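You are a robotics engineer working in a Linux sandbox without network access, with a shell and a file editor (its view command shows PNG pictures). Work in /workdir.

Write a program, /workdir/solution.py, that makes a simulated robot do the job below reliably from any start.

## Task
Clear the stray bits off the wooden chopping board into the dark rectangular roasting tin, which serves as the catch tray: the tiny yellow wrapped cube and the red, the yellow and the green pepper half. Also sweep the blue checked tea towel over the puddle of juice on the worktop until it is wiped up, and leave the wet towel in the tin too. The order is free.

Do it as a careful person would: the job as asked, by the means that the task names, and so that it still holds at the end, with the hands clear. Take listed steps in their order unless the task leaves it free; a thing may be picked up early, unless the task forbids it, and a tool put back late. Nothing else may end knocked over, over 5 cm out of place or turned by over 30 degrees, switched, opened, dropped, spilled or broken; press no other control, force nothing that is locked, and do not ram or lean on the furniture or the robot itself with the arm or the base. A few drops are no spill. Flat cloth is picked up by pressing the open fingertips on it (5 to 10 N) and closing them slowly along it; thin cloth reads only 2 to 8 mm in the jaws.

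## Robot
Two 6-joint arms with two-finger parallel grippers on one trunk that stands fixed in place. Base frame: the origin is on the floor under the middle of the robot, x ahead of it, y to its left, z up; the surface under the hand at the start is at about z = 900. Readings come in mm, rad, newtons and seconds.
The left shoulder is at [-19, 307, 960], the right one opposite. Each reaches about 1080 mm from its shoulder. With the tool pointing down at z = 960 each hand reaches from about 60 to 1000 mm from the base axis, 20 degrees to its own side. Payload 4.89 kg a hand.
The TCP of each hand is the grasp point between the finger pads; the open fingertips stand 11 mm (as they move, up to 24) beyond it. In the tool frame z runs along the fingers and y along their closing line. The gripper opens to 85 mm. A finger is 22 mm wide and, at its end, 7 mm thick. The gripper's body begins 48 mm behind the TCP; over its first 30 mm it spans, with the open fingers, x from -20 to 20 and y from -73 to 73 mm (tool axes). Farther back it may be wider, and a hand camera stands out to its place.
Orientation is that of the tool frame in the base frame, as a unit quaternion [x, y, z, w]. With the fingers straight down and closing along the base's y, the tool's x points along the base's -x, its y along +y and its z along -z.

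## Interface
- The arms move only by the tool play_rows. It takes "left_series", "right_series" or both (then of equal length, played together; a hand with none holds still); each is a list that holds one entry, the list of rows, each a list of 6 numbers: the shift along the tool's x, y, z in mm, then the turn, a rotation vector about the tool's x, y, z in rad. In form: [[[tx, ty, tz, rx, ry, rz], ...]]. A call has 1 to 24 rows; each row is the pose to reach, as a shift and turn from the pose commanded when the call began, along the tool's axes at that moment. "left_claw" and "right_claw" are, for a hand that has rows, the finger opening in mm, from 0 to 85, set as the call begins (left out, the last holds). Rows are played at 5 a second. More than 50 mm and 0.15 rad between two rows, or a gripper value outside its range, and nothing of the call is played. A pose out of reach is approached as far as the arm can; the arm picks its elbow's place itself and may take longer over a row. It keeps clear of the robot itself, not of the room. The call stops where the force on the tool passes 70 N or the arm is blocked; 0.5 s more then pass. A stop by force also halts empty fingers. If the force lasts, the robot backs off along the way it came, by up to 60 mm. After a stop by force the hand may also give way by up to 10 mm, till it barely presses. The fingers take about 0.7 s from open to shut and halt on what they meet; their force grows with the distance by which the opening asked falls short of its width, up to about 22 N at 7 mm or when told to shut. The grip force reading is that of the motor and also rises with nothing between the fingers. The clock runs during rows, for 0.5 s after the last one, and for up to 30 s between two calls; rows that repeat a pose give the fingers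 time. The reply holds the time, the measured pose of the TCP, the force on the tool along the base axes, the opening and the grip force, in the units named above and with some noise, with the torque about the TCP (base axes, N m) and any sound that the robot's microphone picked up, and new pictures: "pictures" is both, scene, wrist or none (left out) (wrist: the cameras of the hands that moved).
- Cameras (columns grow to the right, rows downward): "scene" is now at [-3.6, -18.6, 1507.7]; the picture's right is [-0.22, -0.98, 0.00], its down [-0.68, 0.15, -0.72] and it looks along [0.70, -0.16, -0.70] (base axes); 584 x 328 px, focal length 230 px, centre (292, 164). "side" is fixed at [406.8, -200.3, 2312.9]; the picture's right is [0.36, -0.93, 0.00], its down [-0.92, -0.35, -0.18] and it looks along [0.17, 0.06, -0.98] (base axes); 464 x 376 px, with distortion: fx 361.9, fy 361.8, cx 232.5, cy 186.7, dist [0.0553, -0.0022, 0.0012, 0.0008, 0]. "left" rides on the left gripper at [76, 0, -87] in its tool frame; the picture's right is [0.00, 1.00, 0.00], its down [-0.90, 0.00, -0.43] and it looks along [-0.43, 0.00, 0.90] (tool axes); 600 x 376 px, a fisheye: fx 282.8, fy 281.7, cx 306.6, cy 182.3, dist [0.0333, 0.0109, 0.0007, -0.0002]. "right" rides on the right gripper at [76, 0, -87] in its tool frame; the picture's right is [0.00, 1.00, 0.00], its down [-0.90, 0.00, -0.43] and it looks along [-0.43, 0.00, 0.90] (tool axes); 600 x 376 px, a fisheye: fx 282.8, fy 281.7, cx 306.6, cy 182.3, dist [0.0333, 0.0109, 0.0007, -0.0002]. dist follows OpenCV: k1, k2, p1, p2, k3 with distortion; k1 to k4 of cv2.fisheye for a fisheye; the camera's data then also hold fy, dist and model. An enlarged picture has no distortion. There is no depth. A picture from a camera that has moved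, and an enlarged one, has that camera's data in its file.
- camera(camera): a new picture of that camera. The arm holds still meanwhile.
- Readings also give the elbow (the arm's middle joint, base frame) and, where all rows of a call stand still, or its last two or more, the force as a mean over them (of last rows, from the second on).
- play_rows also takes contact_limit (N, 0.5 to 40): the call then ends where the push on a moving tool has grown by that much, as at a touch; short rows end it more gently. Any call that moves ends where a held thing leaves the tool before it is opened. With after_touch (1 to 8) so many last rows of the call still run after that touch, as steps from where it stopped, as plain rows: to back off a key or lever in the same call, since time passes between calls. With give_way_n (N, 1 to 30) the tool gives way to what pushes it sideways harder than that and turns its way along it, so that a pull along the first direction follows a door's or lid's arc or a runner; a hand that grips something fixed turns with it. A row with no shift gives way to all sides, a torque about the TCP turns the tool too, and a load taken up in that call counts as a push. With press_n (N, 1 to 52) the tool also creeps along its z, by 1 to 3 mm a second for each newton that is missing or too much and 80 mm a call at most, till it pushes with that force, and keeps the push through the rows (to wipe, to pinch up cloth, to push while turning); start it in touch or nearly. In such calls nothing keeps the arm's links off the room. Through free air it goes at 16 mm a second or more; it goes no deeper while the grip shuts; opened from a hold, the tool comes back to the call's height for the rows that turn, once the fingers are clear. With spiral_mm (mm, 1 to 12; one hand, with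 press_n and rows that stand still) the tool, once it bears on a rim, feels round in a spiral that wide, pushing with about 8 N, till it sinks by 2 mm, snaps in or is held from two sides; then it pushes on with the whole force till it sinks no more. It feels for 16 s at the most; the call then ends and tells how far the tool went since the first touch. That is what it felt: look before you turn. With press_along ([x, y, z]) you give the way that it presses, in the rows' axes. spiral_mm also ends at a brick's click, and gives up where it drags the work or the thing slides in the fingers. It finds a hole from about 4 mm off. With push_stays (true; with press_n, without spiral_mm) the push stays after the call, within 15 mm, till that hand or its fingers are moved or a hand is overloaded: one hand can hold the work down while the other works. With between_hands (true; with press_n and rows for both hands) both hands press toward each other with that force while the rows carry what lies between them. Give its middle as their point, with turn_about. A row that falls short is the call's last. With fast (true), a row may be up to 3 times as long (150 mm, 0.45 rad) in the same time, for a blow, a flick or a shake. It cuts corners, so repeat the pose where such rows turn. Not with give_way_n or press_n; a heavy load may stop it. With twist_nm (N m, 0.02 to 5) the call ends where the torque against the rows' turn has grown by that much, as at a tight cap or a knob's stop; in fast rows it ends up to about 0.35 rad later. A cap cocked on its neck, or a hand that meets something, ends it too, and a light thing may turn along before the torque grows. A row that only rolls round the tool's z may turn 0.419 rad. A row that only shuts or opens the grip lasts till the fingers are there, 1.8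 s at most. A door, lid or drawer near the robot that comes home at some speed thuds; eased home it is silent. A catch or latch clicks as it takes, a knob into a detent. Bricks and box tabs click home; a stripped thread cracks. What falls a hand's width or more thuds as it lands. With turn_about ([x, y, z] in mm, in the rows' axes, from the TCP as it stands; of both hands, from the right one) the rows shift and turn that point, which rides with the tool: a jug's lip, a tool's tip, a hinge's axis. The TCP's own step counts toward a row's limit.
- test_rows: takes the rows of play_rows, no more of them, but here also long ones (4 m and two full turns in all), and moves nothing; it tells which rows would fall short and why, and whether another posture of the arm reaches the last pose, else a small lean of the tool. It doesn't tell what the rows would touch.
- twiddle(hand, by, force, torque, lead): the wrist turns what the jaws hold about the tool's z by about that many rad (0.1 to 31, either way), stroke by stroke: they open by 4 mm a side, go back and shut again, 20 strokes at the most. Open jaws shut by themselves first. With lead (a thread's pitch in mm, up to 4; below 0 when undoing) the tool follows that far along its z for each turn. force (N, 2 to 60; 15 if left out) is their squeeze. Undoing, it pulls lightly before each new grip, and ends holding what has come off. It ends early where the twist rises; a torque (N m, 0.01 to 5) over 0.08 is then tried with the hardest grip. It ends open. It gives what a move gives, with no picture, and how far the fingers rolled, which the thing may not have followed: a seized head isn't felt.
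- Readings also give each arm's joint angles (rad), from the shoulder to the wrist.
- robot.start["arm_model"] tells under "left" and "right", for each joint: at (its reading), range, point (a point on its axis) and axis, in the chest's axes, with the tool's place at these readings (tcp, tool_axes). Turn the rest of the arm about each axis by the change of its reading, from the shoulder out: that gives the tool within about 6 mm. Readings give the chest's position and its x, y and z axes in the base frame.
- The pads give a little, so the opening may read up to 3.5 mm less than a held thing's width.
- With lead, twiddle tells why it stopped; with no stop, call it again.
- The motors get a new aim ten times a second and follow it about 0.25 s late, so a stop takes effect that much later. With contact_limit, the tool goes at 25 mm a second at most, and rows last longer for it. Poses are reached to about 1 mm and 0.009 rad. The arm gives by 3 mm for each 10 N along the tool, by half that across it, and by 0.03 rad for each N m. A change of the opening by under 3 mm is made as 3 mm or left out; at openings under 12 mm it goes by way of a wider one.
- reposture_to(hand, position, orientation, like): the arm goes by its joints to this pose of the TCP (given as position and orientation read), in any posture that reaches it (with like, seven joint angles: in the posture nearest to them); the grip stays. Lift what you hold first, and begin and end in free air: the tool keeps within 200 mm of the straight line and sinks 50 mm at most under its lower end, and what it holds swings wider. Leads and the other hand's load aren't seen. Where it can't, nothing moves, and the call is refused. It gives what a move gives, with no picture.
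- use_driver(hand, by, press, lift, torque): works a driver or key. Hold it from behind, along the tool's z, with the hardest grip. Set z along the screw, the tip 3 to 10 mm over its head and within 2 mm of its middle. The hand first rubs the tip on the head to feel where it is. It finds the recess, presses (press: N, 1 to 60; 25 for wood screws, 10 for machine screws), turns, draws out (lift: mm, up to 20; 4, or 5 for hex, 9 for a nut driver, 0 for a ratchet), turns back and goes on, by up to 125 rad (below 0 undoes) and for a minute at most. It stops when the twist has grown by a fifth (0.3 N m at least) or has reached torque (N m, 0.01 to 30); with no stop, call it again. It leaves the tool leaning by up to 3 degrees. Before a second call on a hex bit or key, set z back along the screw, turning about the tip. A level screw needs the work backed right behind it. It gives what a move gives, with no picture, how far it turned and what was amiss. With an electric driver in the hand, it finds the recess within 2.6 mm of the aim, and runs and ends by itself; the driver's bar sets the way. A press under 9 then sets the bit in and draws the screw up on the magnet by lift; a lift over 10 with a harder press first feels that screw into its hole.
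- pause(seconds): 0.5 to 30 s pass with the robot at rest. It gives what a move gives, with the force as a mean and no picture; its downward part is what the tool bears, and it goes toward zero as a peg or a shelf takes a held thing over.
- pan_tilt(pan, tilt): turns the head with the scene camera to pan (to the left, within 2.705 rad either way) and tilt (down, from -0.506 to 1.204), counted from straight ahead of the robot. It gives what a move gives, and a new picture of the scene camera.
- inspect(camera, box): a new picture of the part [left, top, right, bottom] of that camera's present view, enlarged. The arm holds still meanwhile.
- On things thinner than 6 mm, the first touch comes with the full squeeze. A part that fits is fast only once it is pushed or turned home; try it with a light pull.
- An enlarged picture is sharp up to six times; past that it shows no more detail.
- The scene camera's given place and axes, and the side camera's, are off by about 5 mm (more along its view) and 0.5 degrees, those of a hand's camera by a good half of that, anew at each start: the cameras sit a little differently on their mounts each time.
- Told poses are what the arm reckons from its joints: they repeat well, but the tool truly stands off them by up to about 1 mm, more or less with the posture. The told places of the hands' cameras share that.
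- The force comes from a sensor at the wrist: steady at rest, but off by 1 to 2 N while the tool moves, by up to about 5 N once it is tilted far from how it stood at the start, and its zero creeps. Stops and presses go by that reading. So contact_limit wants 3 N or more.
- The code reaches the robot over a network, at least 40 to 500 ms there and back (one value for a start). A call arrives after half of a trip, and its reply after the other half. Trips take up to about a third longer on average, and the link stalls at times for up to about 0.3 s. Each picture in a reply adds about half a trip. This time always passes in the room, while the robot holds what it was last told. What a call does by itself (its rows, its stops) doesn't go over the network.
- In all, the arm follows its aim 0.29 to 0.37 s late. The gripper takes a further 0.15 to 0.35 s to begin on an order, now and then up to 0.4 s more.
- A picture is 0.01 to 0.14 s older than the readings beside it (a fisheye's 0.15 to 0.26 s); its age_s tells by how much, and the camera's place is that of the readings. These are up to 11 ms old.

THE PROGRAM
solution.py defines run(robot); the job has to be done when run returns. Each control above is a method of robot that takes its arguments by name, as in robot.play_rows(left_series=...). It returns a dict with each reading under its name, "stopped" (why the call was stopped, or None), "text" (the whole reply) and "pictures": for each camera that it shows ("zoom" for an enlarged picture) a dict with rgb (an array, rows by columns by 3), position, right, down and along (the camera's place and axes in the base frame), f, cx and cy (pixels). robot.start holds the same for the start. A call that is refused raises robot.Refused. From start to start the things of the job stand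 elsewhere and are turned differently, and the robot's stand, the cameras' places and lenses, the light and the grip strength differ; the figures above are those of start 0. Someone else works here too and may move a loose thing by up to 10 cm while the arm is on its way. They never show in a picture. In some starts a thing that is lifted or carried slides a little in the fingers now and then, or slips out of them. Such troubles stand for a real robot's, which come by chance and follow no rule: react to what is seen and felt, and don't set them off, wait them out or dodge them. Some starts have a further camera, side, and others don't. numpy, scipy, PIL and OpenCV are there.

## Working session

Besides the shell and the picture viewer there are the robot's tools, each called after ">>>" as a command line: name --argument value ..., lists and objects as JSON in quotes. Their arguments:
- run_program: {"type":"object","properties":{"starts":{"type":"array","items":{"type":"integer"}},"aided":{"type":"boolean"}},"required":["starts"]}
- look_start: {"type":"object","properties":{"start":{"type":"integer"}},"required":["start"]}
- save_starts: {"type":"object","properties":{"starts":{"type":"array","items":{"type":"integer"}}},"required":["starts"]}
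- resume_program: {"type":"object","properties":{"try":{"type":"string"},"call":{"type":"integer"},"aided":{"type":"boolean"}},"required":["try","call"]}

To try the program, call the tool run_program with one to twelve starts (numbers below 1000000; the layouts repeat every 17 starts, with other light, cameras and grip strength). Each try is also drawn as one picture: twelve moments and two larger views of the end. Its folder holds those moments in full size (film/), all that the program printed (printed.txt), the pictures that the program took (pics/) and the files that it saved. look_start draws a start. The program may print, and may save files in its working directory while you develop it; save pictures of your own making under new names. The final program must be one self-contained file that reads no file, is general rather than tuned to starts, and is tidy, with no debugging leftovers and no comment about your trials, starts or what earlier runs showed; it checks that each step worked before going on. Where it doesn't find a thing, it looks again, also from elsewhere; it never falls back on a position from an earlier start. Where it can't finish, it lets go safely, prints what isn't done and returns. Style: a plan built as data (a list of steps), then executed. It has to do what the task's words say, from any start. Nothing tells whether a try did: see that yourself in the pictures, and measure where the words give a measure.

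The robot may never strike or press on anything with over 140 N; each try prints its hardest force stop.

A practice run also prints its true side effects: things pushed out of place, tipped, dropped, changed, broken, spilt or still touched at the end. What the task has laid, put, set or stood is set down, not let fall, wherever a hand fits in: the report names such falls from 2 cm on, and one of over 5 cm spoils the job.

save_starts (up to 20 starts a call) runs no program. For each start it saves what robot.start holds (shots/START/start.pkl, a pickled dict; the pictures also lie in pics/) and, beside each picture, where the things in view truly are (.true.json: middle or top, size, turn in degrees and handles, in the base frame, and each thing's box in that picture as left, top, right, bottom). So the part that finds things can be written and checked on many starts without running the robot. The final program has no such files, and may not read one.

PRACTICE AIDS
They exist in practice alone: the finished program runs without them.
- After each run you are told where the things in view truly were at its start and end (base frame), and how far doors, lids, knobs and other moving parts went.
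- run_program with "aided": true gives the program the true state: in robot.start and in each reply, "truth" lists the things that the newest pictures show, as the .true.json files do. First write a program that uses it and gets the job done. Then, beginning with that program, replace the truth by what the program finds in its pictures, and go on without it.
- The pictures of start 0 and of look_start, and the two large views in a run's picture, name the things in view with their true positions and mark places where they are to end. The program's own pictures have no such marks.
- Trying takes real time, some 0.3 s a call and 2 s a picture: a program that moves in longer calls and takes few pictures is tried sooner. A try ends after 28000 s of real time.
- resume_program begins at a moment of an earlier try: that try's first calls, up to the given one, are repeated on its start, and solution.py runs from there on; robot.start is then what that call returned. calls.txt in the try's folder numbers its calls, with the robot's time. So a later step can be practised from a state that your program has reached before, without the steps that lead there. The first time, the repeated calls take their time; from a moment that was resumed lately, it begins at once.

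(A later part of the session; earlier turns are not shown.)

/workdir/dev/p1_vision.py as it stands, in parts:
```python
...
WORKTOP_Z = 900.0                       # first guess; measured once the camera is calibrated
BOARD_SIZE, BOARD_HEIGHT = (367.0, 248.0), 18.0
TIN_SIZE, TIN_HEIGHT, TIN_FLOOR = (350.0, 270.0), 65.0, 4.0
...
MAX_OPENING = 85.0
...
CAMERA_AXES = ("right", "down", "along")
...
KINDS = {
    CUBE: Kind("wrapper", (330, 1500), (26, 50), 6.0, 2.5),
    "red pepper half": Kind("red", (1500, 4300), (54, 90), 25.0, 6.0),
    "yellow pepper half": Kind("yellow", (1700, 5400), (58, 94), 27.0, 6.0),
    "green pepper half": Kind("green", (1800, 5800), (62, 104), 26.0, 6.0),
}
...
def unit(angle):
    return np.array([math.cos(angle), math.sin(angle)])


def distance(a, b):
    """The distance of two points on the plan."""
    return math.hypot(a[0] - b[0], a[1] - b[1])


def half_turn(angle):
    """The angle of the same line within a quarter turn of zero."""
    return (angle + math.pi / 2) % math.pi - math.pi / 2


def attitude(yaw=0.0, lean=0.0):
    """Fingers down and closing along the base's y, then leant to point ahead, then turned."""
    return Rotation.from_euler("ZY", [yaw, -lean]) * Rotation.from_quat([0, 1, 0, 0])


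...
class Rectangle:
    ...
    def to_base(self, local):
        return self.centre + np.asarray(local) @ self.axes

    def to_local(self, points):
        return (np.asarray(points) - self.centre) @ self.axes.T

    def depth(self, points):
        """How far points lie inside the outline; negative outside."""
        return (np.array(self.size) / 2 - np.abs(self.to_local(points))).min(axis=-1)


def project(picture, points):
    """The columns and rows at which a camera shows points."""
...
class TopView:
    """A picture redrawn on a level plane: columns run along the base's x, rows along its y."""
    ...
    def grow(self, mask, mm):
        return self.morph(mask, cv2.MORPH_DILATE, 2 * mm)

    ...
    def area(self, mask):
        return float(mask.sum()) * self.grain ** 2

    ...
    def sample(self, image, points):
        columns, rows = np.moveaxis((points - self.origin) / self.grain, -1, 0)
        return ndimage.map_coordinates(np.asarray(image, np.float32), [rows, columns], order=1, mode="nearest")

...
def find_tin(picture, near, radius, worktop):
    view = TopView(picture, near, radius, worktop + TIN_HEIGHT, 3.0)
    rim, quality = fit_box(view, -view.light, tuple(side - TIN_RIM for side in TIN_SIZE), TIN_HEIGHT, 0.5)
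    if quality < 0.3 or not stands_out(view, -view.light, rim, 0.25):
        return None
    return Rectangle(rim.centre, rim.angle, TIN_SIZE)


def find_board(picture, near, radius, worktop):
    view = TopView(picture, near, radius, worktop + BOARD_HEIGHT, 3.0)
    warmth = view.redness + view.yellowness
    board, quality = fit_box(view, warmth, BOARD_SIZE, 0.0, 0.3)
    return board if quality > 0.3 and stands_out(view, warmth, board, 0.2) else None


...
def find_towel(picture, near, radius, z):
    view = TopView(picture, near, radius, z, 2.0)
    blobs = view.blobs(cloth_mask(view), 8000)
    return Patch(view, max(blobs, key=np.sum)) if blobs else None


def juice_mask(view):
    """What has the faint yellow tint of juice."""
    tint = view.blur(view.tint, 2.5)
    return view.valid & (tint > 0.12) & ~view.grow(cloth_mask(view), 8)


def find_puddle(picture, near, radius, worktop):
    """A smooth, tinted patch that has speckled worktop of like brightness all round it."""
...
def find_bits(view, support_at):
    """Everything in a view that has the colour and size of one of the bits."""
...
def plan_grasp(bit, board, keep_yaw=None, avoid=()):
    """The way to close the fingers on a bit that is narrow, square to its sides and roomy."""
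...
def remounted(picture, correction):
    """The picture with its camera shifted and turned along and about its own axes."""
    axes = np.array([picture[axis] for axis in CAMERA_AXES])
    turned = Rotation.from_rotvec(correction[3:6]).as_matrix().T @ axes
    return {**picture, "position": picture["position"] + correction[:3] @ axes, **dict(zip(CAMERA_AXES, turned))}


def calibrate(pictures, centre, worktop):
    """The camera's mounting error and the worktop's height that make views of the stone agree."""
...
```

```bash
cd /workdir; cat > dev/p2_job.py <<'E'


# ------------------------------------------------------------------------------ the arm

class Unfinished(Exception):
    """A step could not be brought to its end."""


class Arm:
    """One hand with its camera; poses are those of the TCP in the base frame."""

    def __init__(self, robot, side):
        self.robot, self.side, self.reading = robot, side, robot.start
        self.correction = np.zeros(6)
        self.lens = robot.start["pictures"][side]
        self.mount = {axis: self.rotation.inv().apply(self.lens[axis]) for axis in CAMERA_AXES}
        self.camera_offset = self.rotation.inv().apply(self.lens["position"] - self.position)

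    @property
    def position(self):
        return np.array(self.reading[f"{self.side}_position"], float)

    @property
    def rotation(self):
        return Rotation.from_quat(self.reading[f"{self.side}_orientation"])

    @property
    def opening(self):
        return self.reading[f"{self.side}_opening"]

    @property
    def yaw(self):
        x, y, _ = self.rotation.apply([0, 1, 0])
        return math.atan2(-x, y)

    def play(self, poses, opening=None, **options):
        """Play poses as rows; tells whether they all ran."""
        if opening is not None:
            options[f"{self.side}_claw"] = float(opening)
        for first in range(0, len(poses), 24):
            back, start = self.rotation.inv(), self.position
            rows = [np.r_[back.apply(position - start), (back * rotation).as_rotvec()].tolist()
                    for position, rotation in poses[first:first + 24]]
            self.reading = self.robot.play_rows(**{f"{self.side}_series": [rows]}, **options)
            debug(self, options)
            if self.reading["stopped"]:
                return False
        return True

    def move(self, position, rotation=None, step=44.0, opening=None, settle=0):
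        """Go in a straight line, easing in and out."""
        start, begin = self.position, self.rotation
        shift = np.asarray(position, float) - start
        turn = np.zeros(3) if rotation is None else (begin.inv() * rotation).as_rotvec()
        count = max(1, math.ceil(max(np.linalg.norm(shift) / step, np.linalg.norm(turn) / 0.135)))
        speeds = np.r_[0.35, 0.7, np.ones(count - 1), 0.7, 0.35] if count > 1 else np.ones(2)
        shares = np.r_[np.cumsum(speeds) / speeds.sum(), np.ones(settle)]
        return self.play([(start + shift * s, begin * Rotation.from_rotvec(turn * s)) for s in shares], opening)

    def rise(self, z, step=30.0, **options):
        """Go straight up to a height, if the hand is below it."""
        return self.position[2] > z - 3 or self.move([*self.position[:2], z], step=step, **options)

    def feel_down(self, place, z, rotation, limit=4.0):
        """Go down over a place, slowly at the end, until the height is reached or something is touched."""
        top = self.position[2]
        heights = np.r_[np.linspace(top, z + 14, math.ceil(max(0, top - z - 14) / 20) + 1)[1:],
                        np.arange(z + 12, z - 1, -2)]
        heights = heights[heights <= max(top, z)]
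        return self.play([(np.array([*place[:2], height]), rotation) for height in heights], contact_limit=limit)

    def set_fingers(self, opening, rows=3, **options):
        return self.play([(self.position, self.rotation)] * rows, opening, **options)

    def rub(self, places, force, step=16.0):
        """Slide through places on a level surface, pressing on it."""
        for place in places:
            start = self.position
            end = np.array([*place, start[2]])
            count = max(2, math.ceil(distance(start, end) / step))
            for part in np.array_split(np.linspace(start, end, count + 1)[1:], math.ceil(count / 24)):
                z, rotation = self.position[2], attitude(self.yaw)
                if not self.play([(np.array([*point[:2], z]), rotation) for point in part], press_n=force):
                    return False
        return True

    def seen_by_hand(self, picture):
        return remounted({**picture, "hand": (self.position, self.rotation, self.opening)}, self.correction)

    def wide_picture(self):
        return self.seen_by_hand(self.robot.camera(camera=self.side)["pictures"][self.side])

    def close_picture(self, centre, radius):
        """An enlarged picture of a level disc."""
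        camera = {**self.lens, **{axis: self.rotation.apply(way) for axis, way in self.mount.items()},
                  "position": self.position + self.rotation.apply(self.camera_offset)}
        rim = np.asarray(centre, float) + [[*radius * unit(k * math.pi / 6), 0] for k in range(12)]
        rows, columns = self.lens["rgb"].shape[:2]
        u, v = project(camera, rim)
        box = [int(np.clip(u.min(), 0, columns - 40)), int(np.clip(v.min(), 0, rows - 40)),
               int(np.clip(u.max(), 40, columns - 1)), int(np.clip(v.max(), 40, rows - 1))]
        return self.seen_by_hand(self.robot.inspect(camera=self.side, box=box)["pictures"]["zoom"])


# ------------------------------------------------------------------------------ the job

CARRY_HEIGHT = 120.0                    # of the TCP over the worktop; takes a bit over the tin's rim
HOVER_HEIGHT = 145.0
TOWEL_CARRY_HEIGHT = 340.0
CLOTH_OPENING = (1.5, 22.0)
LOOKOUTS = (                            # TCP and lean for pictures of the right hand's workspace
    ((400, -460, 1320), 0.0),
    ((540, -460, 1280), 0.3),
    ((420, -150, 1300), 0.1),
    ((420, -740, 1280), 0.1),
    ((560, -200, 1260), 0.3),
    ((520, -680, 1220), 0.3),
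)


class Job:
    def __init__(self, robot):
        self.robot = robot
        self.arm = Arm(robot, "right")
        self.worktop = WORKTOP_Z
        self.tin = self.board = self.puddle = None
        self.head_shift = np.zeros(2)
        self.last_seen = {}
        self.bystanders = []
        self.holding = None

    # ---- looking

    def travel(self, position, rotation, opening=None):
        """Take the empty hand somewhere, above everything on the worktop, and let it come to rest."""
        self.arm.rise(self.worktop + CARRY_HEIGHT)
        self.arm.move(position, rotation, opening=opening, settle=1)
        if math.dist(self.arm.position, position) > 3:
            self.arm.move(position, rotation, settle=1)
        return math.dist(self.arm.position, position) < 6

    def look_over(self, place, radius, height=330.0, lean=0.0, yaw=0.0):
        centre = np.array([*place[:2], self.worktop + 20])
        rotation = attitude(yaw, lean)
        self.travel(centre - rotation.apply([0, 0, height]), rotation, MAX_OPENING)
        return self.arm.close_picture(centre, radius)

    def lookout_pictures(self):
        for position, lean in LOOKOUTS:
            self.travel(position, attitude(0, lean), MAX_OPENING)
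            yield self.arm.wide_picture(), (position[0] + 60, position[1])

    def support_at(self, place):
        if self.tin.depth(place) > 0:
            return self.worktop + TIN_FLOOR
        return self.worktop + (BOARD_HEIGHT if self.board.depth(place) > 0 else 0)

    def in_tin(self, place):
        return self.tin.depth(place) > 15

    def bits_in(self, picture, place, radius):
        view = TopView(picture, place, radius, self.worktop + BOARD_HEIGHT)
        return [bit for bit in find_bits(view, self.support_at)
                if self.in_tin(bit.centre) or self.board.depth(bit.centre) > 0
                or not any(name == bit.name and distance(spot, bit.centre) < 30 for name, spot in self.bystanders)]

    def note_bits(self, picture, place, radius):
        """The likeliest bit of each kind in a picture, with its place noted."""
        found = {}
        for bit in self.bits_in(picture, place, radius):
            found.setdefault(bit.name, []).append(bit)
        for name, bits in found.items():
            found[name] = min(bits, key=lambda bit: distance(bit.centre, self.last_seen.get(name, place)))
        debug(self.arm, {bit.name: bit.centre.round().tolist() for bit in found.values()}, False)
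        return found

    def look_at_tin(self):
        """Measure the tin from above, and tell which bits lie in and beside it."""
        for lean in (0.0, 0.25, -0.2):
            picture = self.look_over(self.tin.centre, 250, lean=lean)
            tin = find_tin(picture, self.tin.centre, 330, self.worktop)
            if tin:
                moved, self.tin = distance(tin.centre, self.tin.centre), tin
                debug(self.arm, ('tin', tin.centre.round(), round(math.degrees(tin.angle))), False)
                if moved < 35:
                    return picture
        raise Unfinished("the tin could not be measured")

    def tin_by_head(self):
        picture = self.robot.camera(camera="scene")["pictures"]["scene"]
        return find_tin(picture, self.tin.centre, 330, self.worktop)

    def follow_tin(self):
        """With the hand full, let the head camera tell whether the tin has moved."""
        tin = self.tin_by_head()
        debug(self.arm, ('head', tin and ((tin.centre + self.head_shift).round(), round(math.degrees(tin.angle)))), False)
        if tin is None:
            return False
        tin.centre += self.head_shift
        if distance(tin.centre, self.tin.centre) < 12 and abs(half_turn(tin.angle - self.tin.angle)) < 0.1:
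            return False
        self.tin = tin
        return True

    def locate(self, name):
        """Look for a bit where it was last seen, then on the board and in the tin, then all round."""
        last = self.last_seen.get(name, self.board.centre)
        places = [(last, 0.0), (self.board.centre, 0.0), (self.tin.centre, 0.0), (last, 0.3)]
        places += [(last + 200 * unit(k * math.pi / 2), 0.2) for k in range(4)]
        for place, lean in places:
            bit = self.note_bits(self.look_over(place, 230, lean=lean), place, 240).get(name)
            if bit:
                self.last_seen[name] = bit.centre
                return bit
        raise Unfinished(f"the {name} is nowhere to be seen")

    def locate_towel(self):
        last = self.last_seen["towel"]
        for _ in range(4):
            picture = self.look_over(last, 270, lean=0.3)
            towel = find_towel(picture, last, 380, self.worktop + 10)
            if towel is None:
                towel = next(filter(None, (find_towel(picture, near, 520, self.worktop + 10)
                                           for picture, near in self.lookout_pictures())), None)
            if towel is None:
                break
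            moved, last = distance(towel.centre, last), towel.centre
            self.last_seen["towel"] = last
            debug(self.arm, ('towel', last.round(), round(math.degrees(towel.angle)), towel.view.area(towel.mask)), False)
            if moved < 30:
                return towel
        raise Unfinished("the towel is nowhere to be seen")

    # ---- steps of preparation

    def park_left_hand(self):
        left = Arm(self.robot, "left")
        left.move([380, max(300, left.position[1]), 1290])

    def survey(self):
        for picture, near in self.lookout_pictures():
            self.tin = self.tin or find_tin(picture, near, 520, self.worktop)
            self.board = self.board or find_board(picture, near, 520, self.worktop)
            self.puddle = self.puddle or find_puddle(picture, near, 520, self.worktop)
            towel = find_towel(picture, near, 520, self.worktop + 10)
            if towel:
                self.last_seen["towel"] = towel.centre
            if self.tin and self.board and self.puddle and "towel" in self.last_seen:
                return
        if not (self.tin and self.board):
            raise Unfinished("the tin or the board is nowhere to be seen")

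    def calibrate_camera(self):
        """Look at the stone round the puddle from several sides, which also outlines the puddle."""
        if self.puddle is None:
            raise Unfinished("the puddle is nowhere to be seen")
        centre = self.puddle.centre
        pictures = [self.look_over(centre, 150, height, lean, yaw)
                    for height, lean, yaw in ((230, 0, 0), (200, 0, -1.1), (200, -0.35, 0), (260, 0.2, 1.1))]
        result = calibrate(pictures, centre, self.worktop)
        debug(self.arm, ('calibration', result and (result[0].round(4).tolist(), round(result[1], 1))), False)
        if result is None:
            raise Unfinished("the views of the worktop do not agree")
        self.arm.correction, self.worktop = result
        self.puddle = find_puddle(remounted(pictures[0], self.arm.correction), centre, 150, self.worktop) or self.puddle

    def measure_tin(self):
        self.look_at_tin()
        x, y = self.tin.centre
        eye = self.robot.start["pictures"]["scene"]["position"]
        self.robot.pan_tilt(pan=math.atan2(y, x), tilt=math.atan2(eye[2] - self.worktop, math.hypot(x, y)))
        tin = self.tin_by_head()
        if tin and distance(tin.centre, self.tin.centre) < 25:
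            self.head_shift = self.tin.centre - tin.centre

    def measure_board(self):
        """Outline the board, note the bits on it and tell them from look-alikes beside it."""
        for lean in (0.0, 0.25):
            picture = self.look_over(self.board.centre, 240, lean=lean)
            self.board = find_board(picture, self.board.centre, 330, self.worktop) or self.board
            bits = self.bits_in(picture, self.board.centre, 260)
            for bit in sorted(bits, key=lambda bit: -self.board.depth(bit.centre)):
                if bit.name not in self.last_seen and self.board.depth(bit.centre) > -5:
                    self.last_seen[bit.name] = bit.centre
            self.bystanders += [(bit.name, bit.centre) for bit in bits
                                if bit.name in self.last_seen and self.board.depth(bit.centre) < -5]
            debug(self.arm, (self.board, self.last_seen, self.bystanders), False)
            if all(name in self.last_seen for name in KINDS):
                return

    # ---- the bits

    def clear(self, name):
        failed_yaws = []
        for _ in range(6):
            bit = self.locate(name)
            if self.in_tin(bit.centre):
                return
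            if self.pick(bit, failed_yaws) and self.set_down(name):
                bit = self.note_bits(self.look_at_tin(), self.tin.centre, 240).get(name)
                if bit and self.in_tin(bit.centre):
                    self.last_seen[name] = bit.centre
                    return
        raise Unfinished(f"the {name} could not be moved")

    def pick(self, bit, failed_yaws):
        arm, name = self.arm, bit.name
        grasp = plan_grasp(bit, self.board, avoid=failed_yaws)
        for _ in range(4):
            if not self.travel([*grasp.centre, self.worktop + HOVER_HEIGHT], attitude(grasp.yaw), grasp.opening):
                failed_yaws.append(grasp.yaw)
                return False
            picture = arm.close_picture([*bit.centre, bit.support + 15], 105)
            bit = self.note_bits(picture, bit.centre, 125).get(name)
            if bit is None:
                return False
            self.last_seen[name] = bit.centre
            before, grasp = grasp, plan_grasp(bit, self.board, grasp.yaw, failed_yaws)
            if distance(grasp.centre, before.centre) < 12 and abs(grasp.yaw - before.yaw) < 0.35:
                break
        debug(arm, grasp, False)
        rotation = attitude(grasp.yaw)
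        arm.move([*grasp.centre, arm.position[2] - 15], rotation, opening=grasp.opening)
        if not arm.feel_down(grasp.centre, grasp.z, rotation):
            if arm.position[2] > grasp.z + 5:
                failed_yaws.append(grasp.yaw)
                return False
            arm.move(arm.position + [0, 0, 3])
        self.holding = name
        arm.set_fingers(0, rows=5)
        held = arm.opening
        if 0.6 * grasp.width < held < grasp.width + 12:
            self.held_width, self.held_height = held, arm.position[2] - bit.support
            arm.rise(self.worktop + CARRY_HEIGHT, step=18)
            if self.still_holds_bit():
                return True
        failed_yaws.append(grasp.yaw)
        self.let_go()
        return False

    def still_holds_bit(self):
        if self.arm.reading["stopped"]:
            self.arm.set_fingers(0)
        return self.arm.opening > 0.5 * self.held_width

    def free_place_in_tin(self):
        """A place towards a corner of the tin's floor, clear of the bits that lie there."""
        taken = [place for name, place in self.last_seen.items() if name in KINDS and self.in_tin(place)]
        places = [(along, across) for along in (-86, -43, 0, 43, 86) for across in (-48, 0, 48)]
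        return self.tin.to_base(max(places, key=lambda place: 0.1 * abs(place[0]) + 0.05 * abs(place[1]) + min(
            [85] + [distance(self.tin.to_base(place), other) for other in taken])))

    def set_down(self, name):
        arm = self.arm
        for _ in range(3):
            place, rotation = self.free_place_in_tin(), attitude(half_turn(self.tin.angle - math.pi / 2))
            arm.move([*place, self.worktop + CARRY_HEIGHT], rotation, step=28)
            self.last_seen[name] = arm.position[:2] - [0, 0]
            if not self.still_holds_bit():
                self.let_go()
                return False
            del self.last_seen[name]
            if distance(arm.position, place) < 8 and not self.follow_tin():
                break
        arm.feel_down(place, self.worktop + TIN_FLOOR + self.held_height - 4, rotation)
        self.last_seen[name] = place
        self.let_go()
        return True

    def let_go(self):
        """Open the fingers where they are and draw the hand straight up."""
        self.arm.set_fingers(60 if self.holding == "towel" else min(MAX_OPENING, self.arm.opening + 16), rows=4)
        self.holding = None
        self.arm.rise(self.worktop + CARRY_HEIGHT, step=20)

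    # ---- the towel

    def holds_towel(self):
        if self.holding == "towel" and self.arm.reading["stopped"]:
            self.arm.set_fingers(0)
        if self.holding == "towel" and self.arm.opening < CLOTH_OPENING[0]:
            self.last_seen["towel"] = self.arm.position[:2]
            self.let_go()
        return self.holding == "towel"

    def pinch_towel(self):
        arm = self.arm
        for _ in range(5):
            towel = self.locate_towel()
            place, rotation = towel.centre, attitude(towel.angle)
            self.travel([*place, self.worktop + HOVER_HEIGHT], rotation, MAX_OPENING)
            arm.move([*place, self.worktop + 70], rotation)
            arm.feel_down(place, self.worktop + 8, rotation)
            self.holding = "towel"
            for opening in (MAX_OPENING, 74, 62, 48, 32, 16, 0):
                arm.set_fingers(opening, rows=4, press_n=7)
            if CLOTH_OPENING[0] < arm.opening < CLOTH_OPENING[1]:
                return
            self.let_go()
        raise Unfinished("the towel could not be picked up")

    def juice_left(self, picture):
        view = TopView(picture, self.puddle.centre, 110, self.worktop, 2.0)
        wet = view.sample(self.puddle.view.grow(self.puddle.mask, 40), view.xy - view.origin * 0) > 0.5
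        return view.area(juice_mask(view))

    def wipe(self):
        arm = self.arm
        for _ in range(4):
            if not self.holds_towel():
                self.pinch_towel()
            centre = self.puddle.centre
            way = arm.position[:2] - centre
            lane = Rectangle(centre, math.atan2(way[1], way[0]), (0, 0))
            low, high = lane.to_local(self.puddle.points).min(axis=0), lane.to_local(self.puddle.points).max(axis=0)
            strokes = [lane.to_base([along, across]) for across in np.linspace(low[1] + 14, high[1] - 14, 3)
                       for along in (high[0] + 35, low[0] - 15)] + [lane.to_base([high[0] + 60, 0])]
            arm.rub(strokes, 6)
            arm.rise(self.worktop + TOWEL_CARRY_HEIGHT, step=20)
            if self.holds_towel():
                arm.move([*self.tin.centre, self.worktop + TOWEL_CARRY_HEIGHT], attitude(0), step=25, settle=2)
                left = self.juice_left(arm.close_picture([*centre, self.worktop], 120))
                debug(arm, ('juice', left), False)
                return

    def stow_towel(self):
        arm = self.arm
        for _ in range(4):
            if not self.holds_towel():
                self.pinch_towel()
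            arm.rise(self.worktop + TOWEL_CARRY_HEIGHT, step=20)
            for _ in range(3):
                rotation = attitude(self.tin.angle)
                arm.move([*self.tin.centre, self.worktop + TOWEL_CARRY_HEIGHT], rotation, step=25, settle=2)
                if not self.follow_tin():
                    break
            if not self.holds_towel():
                continue
            arm.move([*self.tin.centre, self.worktop + 130], rotation, step=18)
            arm.feel_down(self.tin.centre, self.worktop + 35, rotation, limit=5)
            self.let_go()
            arm.rise(self.worktop + 220)
            self.look_at_tin()
            return

    def withdraw(self):
        self.travel([self.arm.position[0], self.arm.position[1], self.worktop + 350], attitude(), MAX_OPENING)


def debug(arm, what, move=True):
    r, s = arm.reading, arm.side
    if move:
        print(' t', r['t'], r[s + '_position'], 'yaw', round(math.degrees(arm.yaw)), 'F', r[s + '_contact_force'][2], 'op', r[s + '_opening'], what or '', (r['stopped'] or '')[:110])
    else:
        print('   #', what)


def run(robot):
    job = Job(robot)
    plan = [
        ("move the left hand aside", job.park_left_hand),
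        ("find the things", job.survey),
        ("calibrate the hand camera", job.calibrate_camera),
        ("measure the tin", job.measure_tin),
        ("measure the board", job.measure_board),
        *[(f"put the {name} in the tin", lambda name=name: job.clear(name)) for name in KINDS],
        ("wipe up the puddle", job.wipe),
        ("leave the towel in the tin", job.stow_towel),
        ("withdraw the hand", job.withdraw),
    ]
    for title, step in plan:
        print("==", title)
        try:
            step()
        except Unfinished as trouble:
            print(f"Not done: {title} ({trouble}).")
    print("." * 1500)
E
sed -i 's/        wet = view.sample(self.puddle.view.grow.*$//' dev/p2_job.py
sed -i 's/"yellow pepper half": Kind("yellow", (1700, 5400)/"yellow pepper half": Kind("yellow", (2400, 5400)/; s/CUBE: Kind("wrapper", (330, 1500)/CUBE: Kind("wrapper", (450, 1500)/' dev/p1_vision.py
cat dev/p1_vision.py dev/p2_job.py > solution.py; python3 -c "import solution"
```

```text
(no output)
```

>>> run_program --starts '[1,8]'

```text
start 1: the program ran to its end; ended at 253 s after 113 calls; force stops 0; side effects: none; picture: runs/007_start1/film.png
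truly, at the start (base frame, mm): green pepper half middle [776.0, -237.0, 936.0], turned 97.0 degrees; roasting tin middle [390.0, -250.0, 932.0], turned -90.0 degrees; red pepper half middle [680.0, -310.0, 934.0], turned -97.0 degrees; yellow pepper half middle [681.0, -179.0, 933.0], turned -90.0 degrees; stock cube middle [612.0, -167.0, 923.0], turned -97.0 degrees; tea towel middle [690.0, -682.0, 903.0], its own corners [[853.0, -802.0, 901.0], [851.0, -797.0, 903.0], [844.0, -798.0, 904.0], [839.0, -798.0, 906.0]], 26% lying open; spring onion middle [380.0, 148.0, 904.0], turned -90.0 degrees; spring onion middle [452.0, 197.0, 904.0], turned -90.0 degrees; chopping board middle [698.0, -300.0, 909.0], turned -78.0 degrees; spring onion middle [425.0, 264.0, 905.0], turned -90.0 degrees; oil bowl middle [717.0, -444.0, 937.0], turned -90.0 degrees
truly, at the end (base frame, mm): green pepper half middle [335.0, -168.0, 922.0], turned 113.0 degrees; roasting tin middle [395.0, -252.0, 932.0], turned -88.0 degrees; red pepper half middle [338.0, -340.0, 920.0], turned -107.0 degrees; yellow pepper half middle [427.0, -166.0, 919.0], turned -91.0 degrees; stock cube middle [438.0, -343.0, 909.0], turned -93.0 degrees; tea towel middle [385.0, -248.0, 934.0], its own corners [[420.0, -166.0, 910.0], [418.0, -164.0, 921.0], [420.0, -162.0, 918.0], [441.0, -152.0, 916.0]], 13% lying open; spring onion middle [425.0, 264.0, 905.0], turned -90.0 degrees; teaspoon middle [410.0, 450.0, 907.0], turned -82.0 degrees; spring onion middle [452.0, 197.0, 904.0], turned -90.0 degrees; spring onion middle [380.0, 148.0, 904.0], turned -90.0 degrees; pastry brush middle [490.0, 470.0, 906.0], turned -75.0 degrees
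truly, parts that move: kitchen scale tare button slides from 0 (shut) to 2 (open) mm: -0 at the start, -0 to -0 on the way, -0 at the end; right middle cupboard door turns from 0 (shut) to 108 (open) degrees: 0 at the start, 0 to 0 on the way, 0 at the end; top pan unit pan drawer slides from 0 (shut) to 475 (open) mm: 0 at the start, 0 to 0 on the way, 0 at the end
 5.9 op 5.2 {'press_n': 6} 
 t 217.6 [501.3, -659.0, 928.7] yaw -2 F 5.8 op 5.2 {'press_n': 6} 
 t 222.2 [501.0, -658.5, 1238.3] yaw -2 F -1.4 op 5.2  
 t 227.3 [388.5, -255.6, 1240.9] yaw 0 F -0.8 op 5.2  
   # ('juice', 0.0)
== leave the towel in the tin
 t 231.6 [388.8, -255.8, 1241.1] yaw 91 F -1.0 op 4.8  
   # ('head', (array([ 385., -256.]), 91))
 t 235.9 [388.5, -254.8, 1030.8] yaw 92 F -0.3 op 4.8  
 t 240.6 [388.4, -256.1, 946.8] yaw 91 F 1.9 op 4.8 {'contact_limit': 5} stopped in row 10 (right hand): the force on the tool changed by as much as was asked; the commanded pose now 
 t 243.0 [388.4, -255.8, 946.0] yaw 91 F -0.4 op 59.6 {'right_claw': 60.0} 
 t 245.1 [387.8, -256.0, 1020.9] yaw 91 F -0.6 op 59.6  
 t 247.3 [387.7, -256.7, 1120.8] yaw 91 F -0.3 op 59.6  
 t 251.2 [387.9, -256.5, 1250.4] yaw 0 F -0.4 op 85.2 {'right_claw': 85.0} 
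   # ('tin', array([ 388., -256.]), 92)
== withdraw the hand
 t 253.0 [387.8, -256.5, 1251.6] yaw 0 F -0.4 op 85.2 {'right_claw': 85.0} 
............................................................................................................................................................................................................................................................................................................................................................................................................................................................................................................................................................................................................................................................................................................................................................................................................................................................................................................................................................................................................................................................................................................................................................................................................................................................................................................................................................................................................................................................................................................................................................

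start 8: the program ran to its end; ended at 292 s after 114 calls; force stops 0; side effects: stock cube broken; green pepper broken; yellow pepper broken; red pepper broken; picture: runs/007_start8/film.png
truly, at the start (base frame, mm): green pepper half middle [817.0, -395.0, 936.0], turned -148.0 degrees; roasting tin middle [436.0, -349.0, 932.0], turned -90.0 degrees; red pepper half middle [690.0, -431.0, 934.0], turned -149.0 degrees; yellow pepper half middle [776.0, -284.0, 933.0], turned 176.0 degrees; stock cube middle [665.0, -343.0, 923.0], turned -127.0 degrees; tea towel middle [740.0, -782.0, 903.0], its own corners [[903.0, -902.0, 901.0], [901.0, -897.0, 903.0], [894.0, -898.0, 904.0], [889.0, -898.0, 906.0]], 26% lying open; spring onion middle [430.0, 48.0, 904.0], turned -90.0 degrees; spring onion middle [502.0, 97.0, 904.0], turned -90.0 degrees; spring onion middle [475.0, 164.0, 905.0], turned -90.0 degrees; oil bowl middle [767.0, -545.0, 937.0], turned -90.0 degrees; chopping board middle [748.0, -400.0, 909.0], turned -78.0 degrees
truly, at the end (base frame, mm): green pepper half middle [381.0, -268.0, 922.0], turned -171.0 degrees; roasting tin middle [436.0, -349.0, 932.0], turned -90.0 degrees; red pepper half middle [382.0, -436.0, 920.0], turned -111.0 degrees; yellow pepper half middle [474.0, -267.0, 919.0], turned -92.0 degrees; stock cube middle [479.0, -441.0, 909.0], turned -180.0 degrees; tea towel middle [437.0, -364.0, 935.0], its own corners [[551.0, -396.0, 906.0], [471.0, -291.0, 905.0], [480.0, -285.0, 905.0], [488.0, -295.0, 905.0]], 13% lying open; teaspoon middle [460.0, 350.0, 907.0], turned -82.0 degrees; pastry brush middle [540.0, 370.0, 906.0], turned -75.0 degrees; spring onion middle [475.0, 164.0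, 905.0], turned -90.0 degrees
truly, parts that move: kitchen scale tare button slides from 0 (shut) to 2 (open) mm: -0 at the start, -0 to -0 on the way, -0 at the end; right middle cupboard door turns from 0 (shut) to 108 (open) degrees: 0 at the start, 0 to 0 on the way, 0 at the end; top pan unit pan drawer slides from 0 (shut) to 475 (open) mm: 0 at the start, 0 to 0 on the way, 0 at the end
.5 op 13.5 {'press_n': 6} 
 t 252.6 [550.0, -760.5, 927.1] yaw -2 F 7.1 op 13.5 {'press_n': 6} 
 t 257.5 [550.6, -760.7, 1237.6] yaw -2 F -1.2 op 13.5  
 t 262.9 [430.5, -353.7, 1240.6] yaw 0 F -0.3 op 13.5  
   # ('juice', 0.0)
== leave the towel in the tin
 t 268.0 [430.0, -354.4, 1239.8] yaw 91 F -0.7 op 4.7  
   # ('head', (array([ 433., -354.]), 92))
 t 272.8 [429.9, -353.4, 1030.5] yaw 91 F 0.5 op 4.7  
 t 277.5 [431.2, -353.9, 950.3] yaw 91 F 3.1 op 4.7 {'contact_limit': 5} stopped in row 8 (right hand): the force on the tool changed by as much as was asked; the commanded pose now l
 t 279.9 [430.4, -354.7, 949.6] yaw 91 F 0.3 op 60.8 {'right_claw': 60.0} 
 t 282.4 [429.8, -354.6, 1020.6] yaw 91 F -0.6 op 60.8  
 t 284.8 [429.4, -354.4, 1119.7] yaw 91 F -0.2 op 60.8  
 t 289.1 [430.2, -354.0, 1249.4] yaw 0 F -0.7 op 85.3 {'right_claw': 85.0} 
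   # ('tin', array([ 431., -354.]), 91)
== withdraw the hand
 t 291.5 [430.3, -353.8, 1250.1] yaw 0 F -0.7 op 85.3 {'right_claw': 85.0} 
............................................................................................................................................................................................................................................................................................................................................................................................................................................................................................................................................................................................................................................................................................................................................................................................................................................................................................................................................................................................................................................................................................................................................................................................................................................................................................................................................................................................................................................................................................................................................................
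```

```bash
cd /workdir; cut -c1-200 runs/006_start8/printed.txt | sed 's/the force on the tool changed.*/TOUCH/'
```

```text
cut: runs/006_start8/printed.txt: No such file or directory
```

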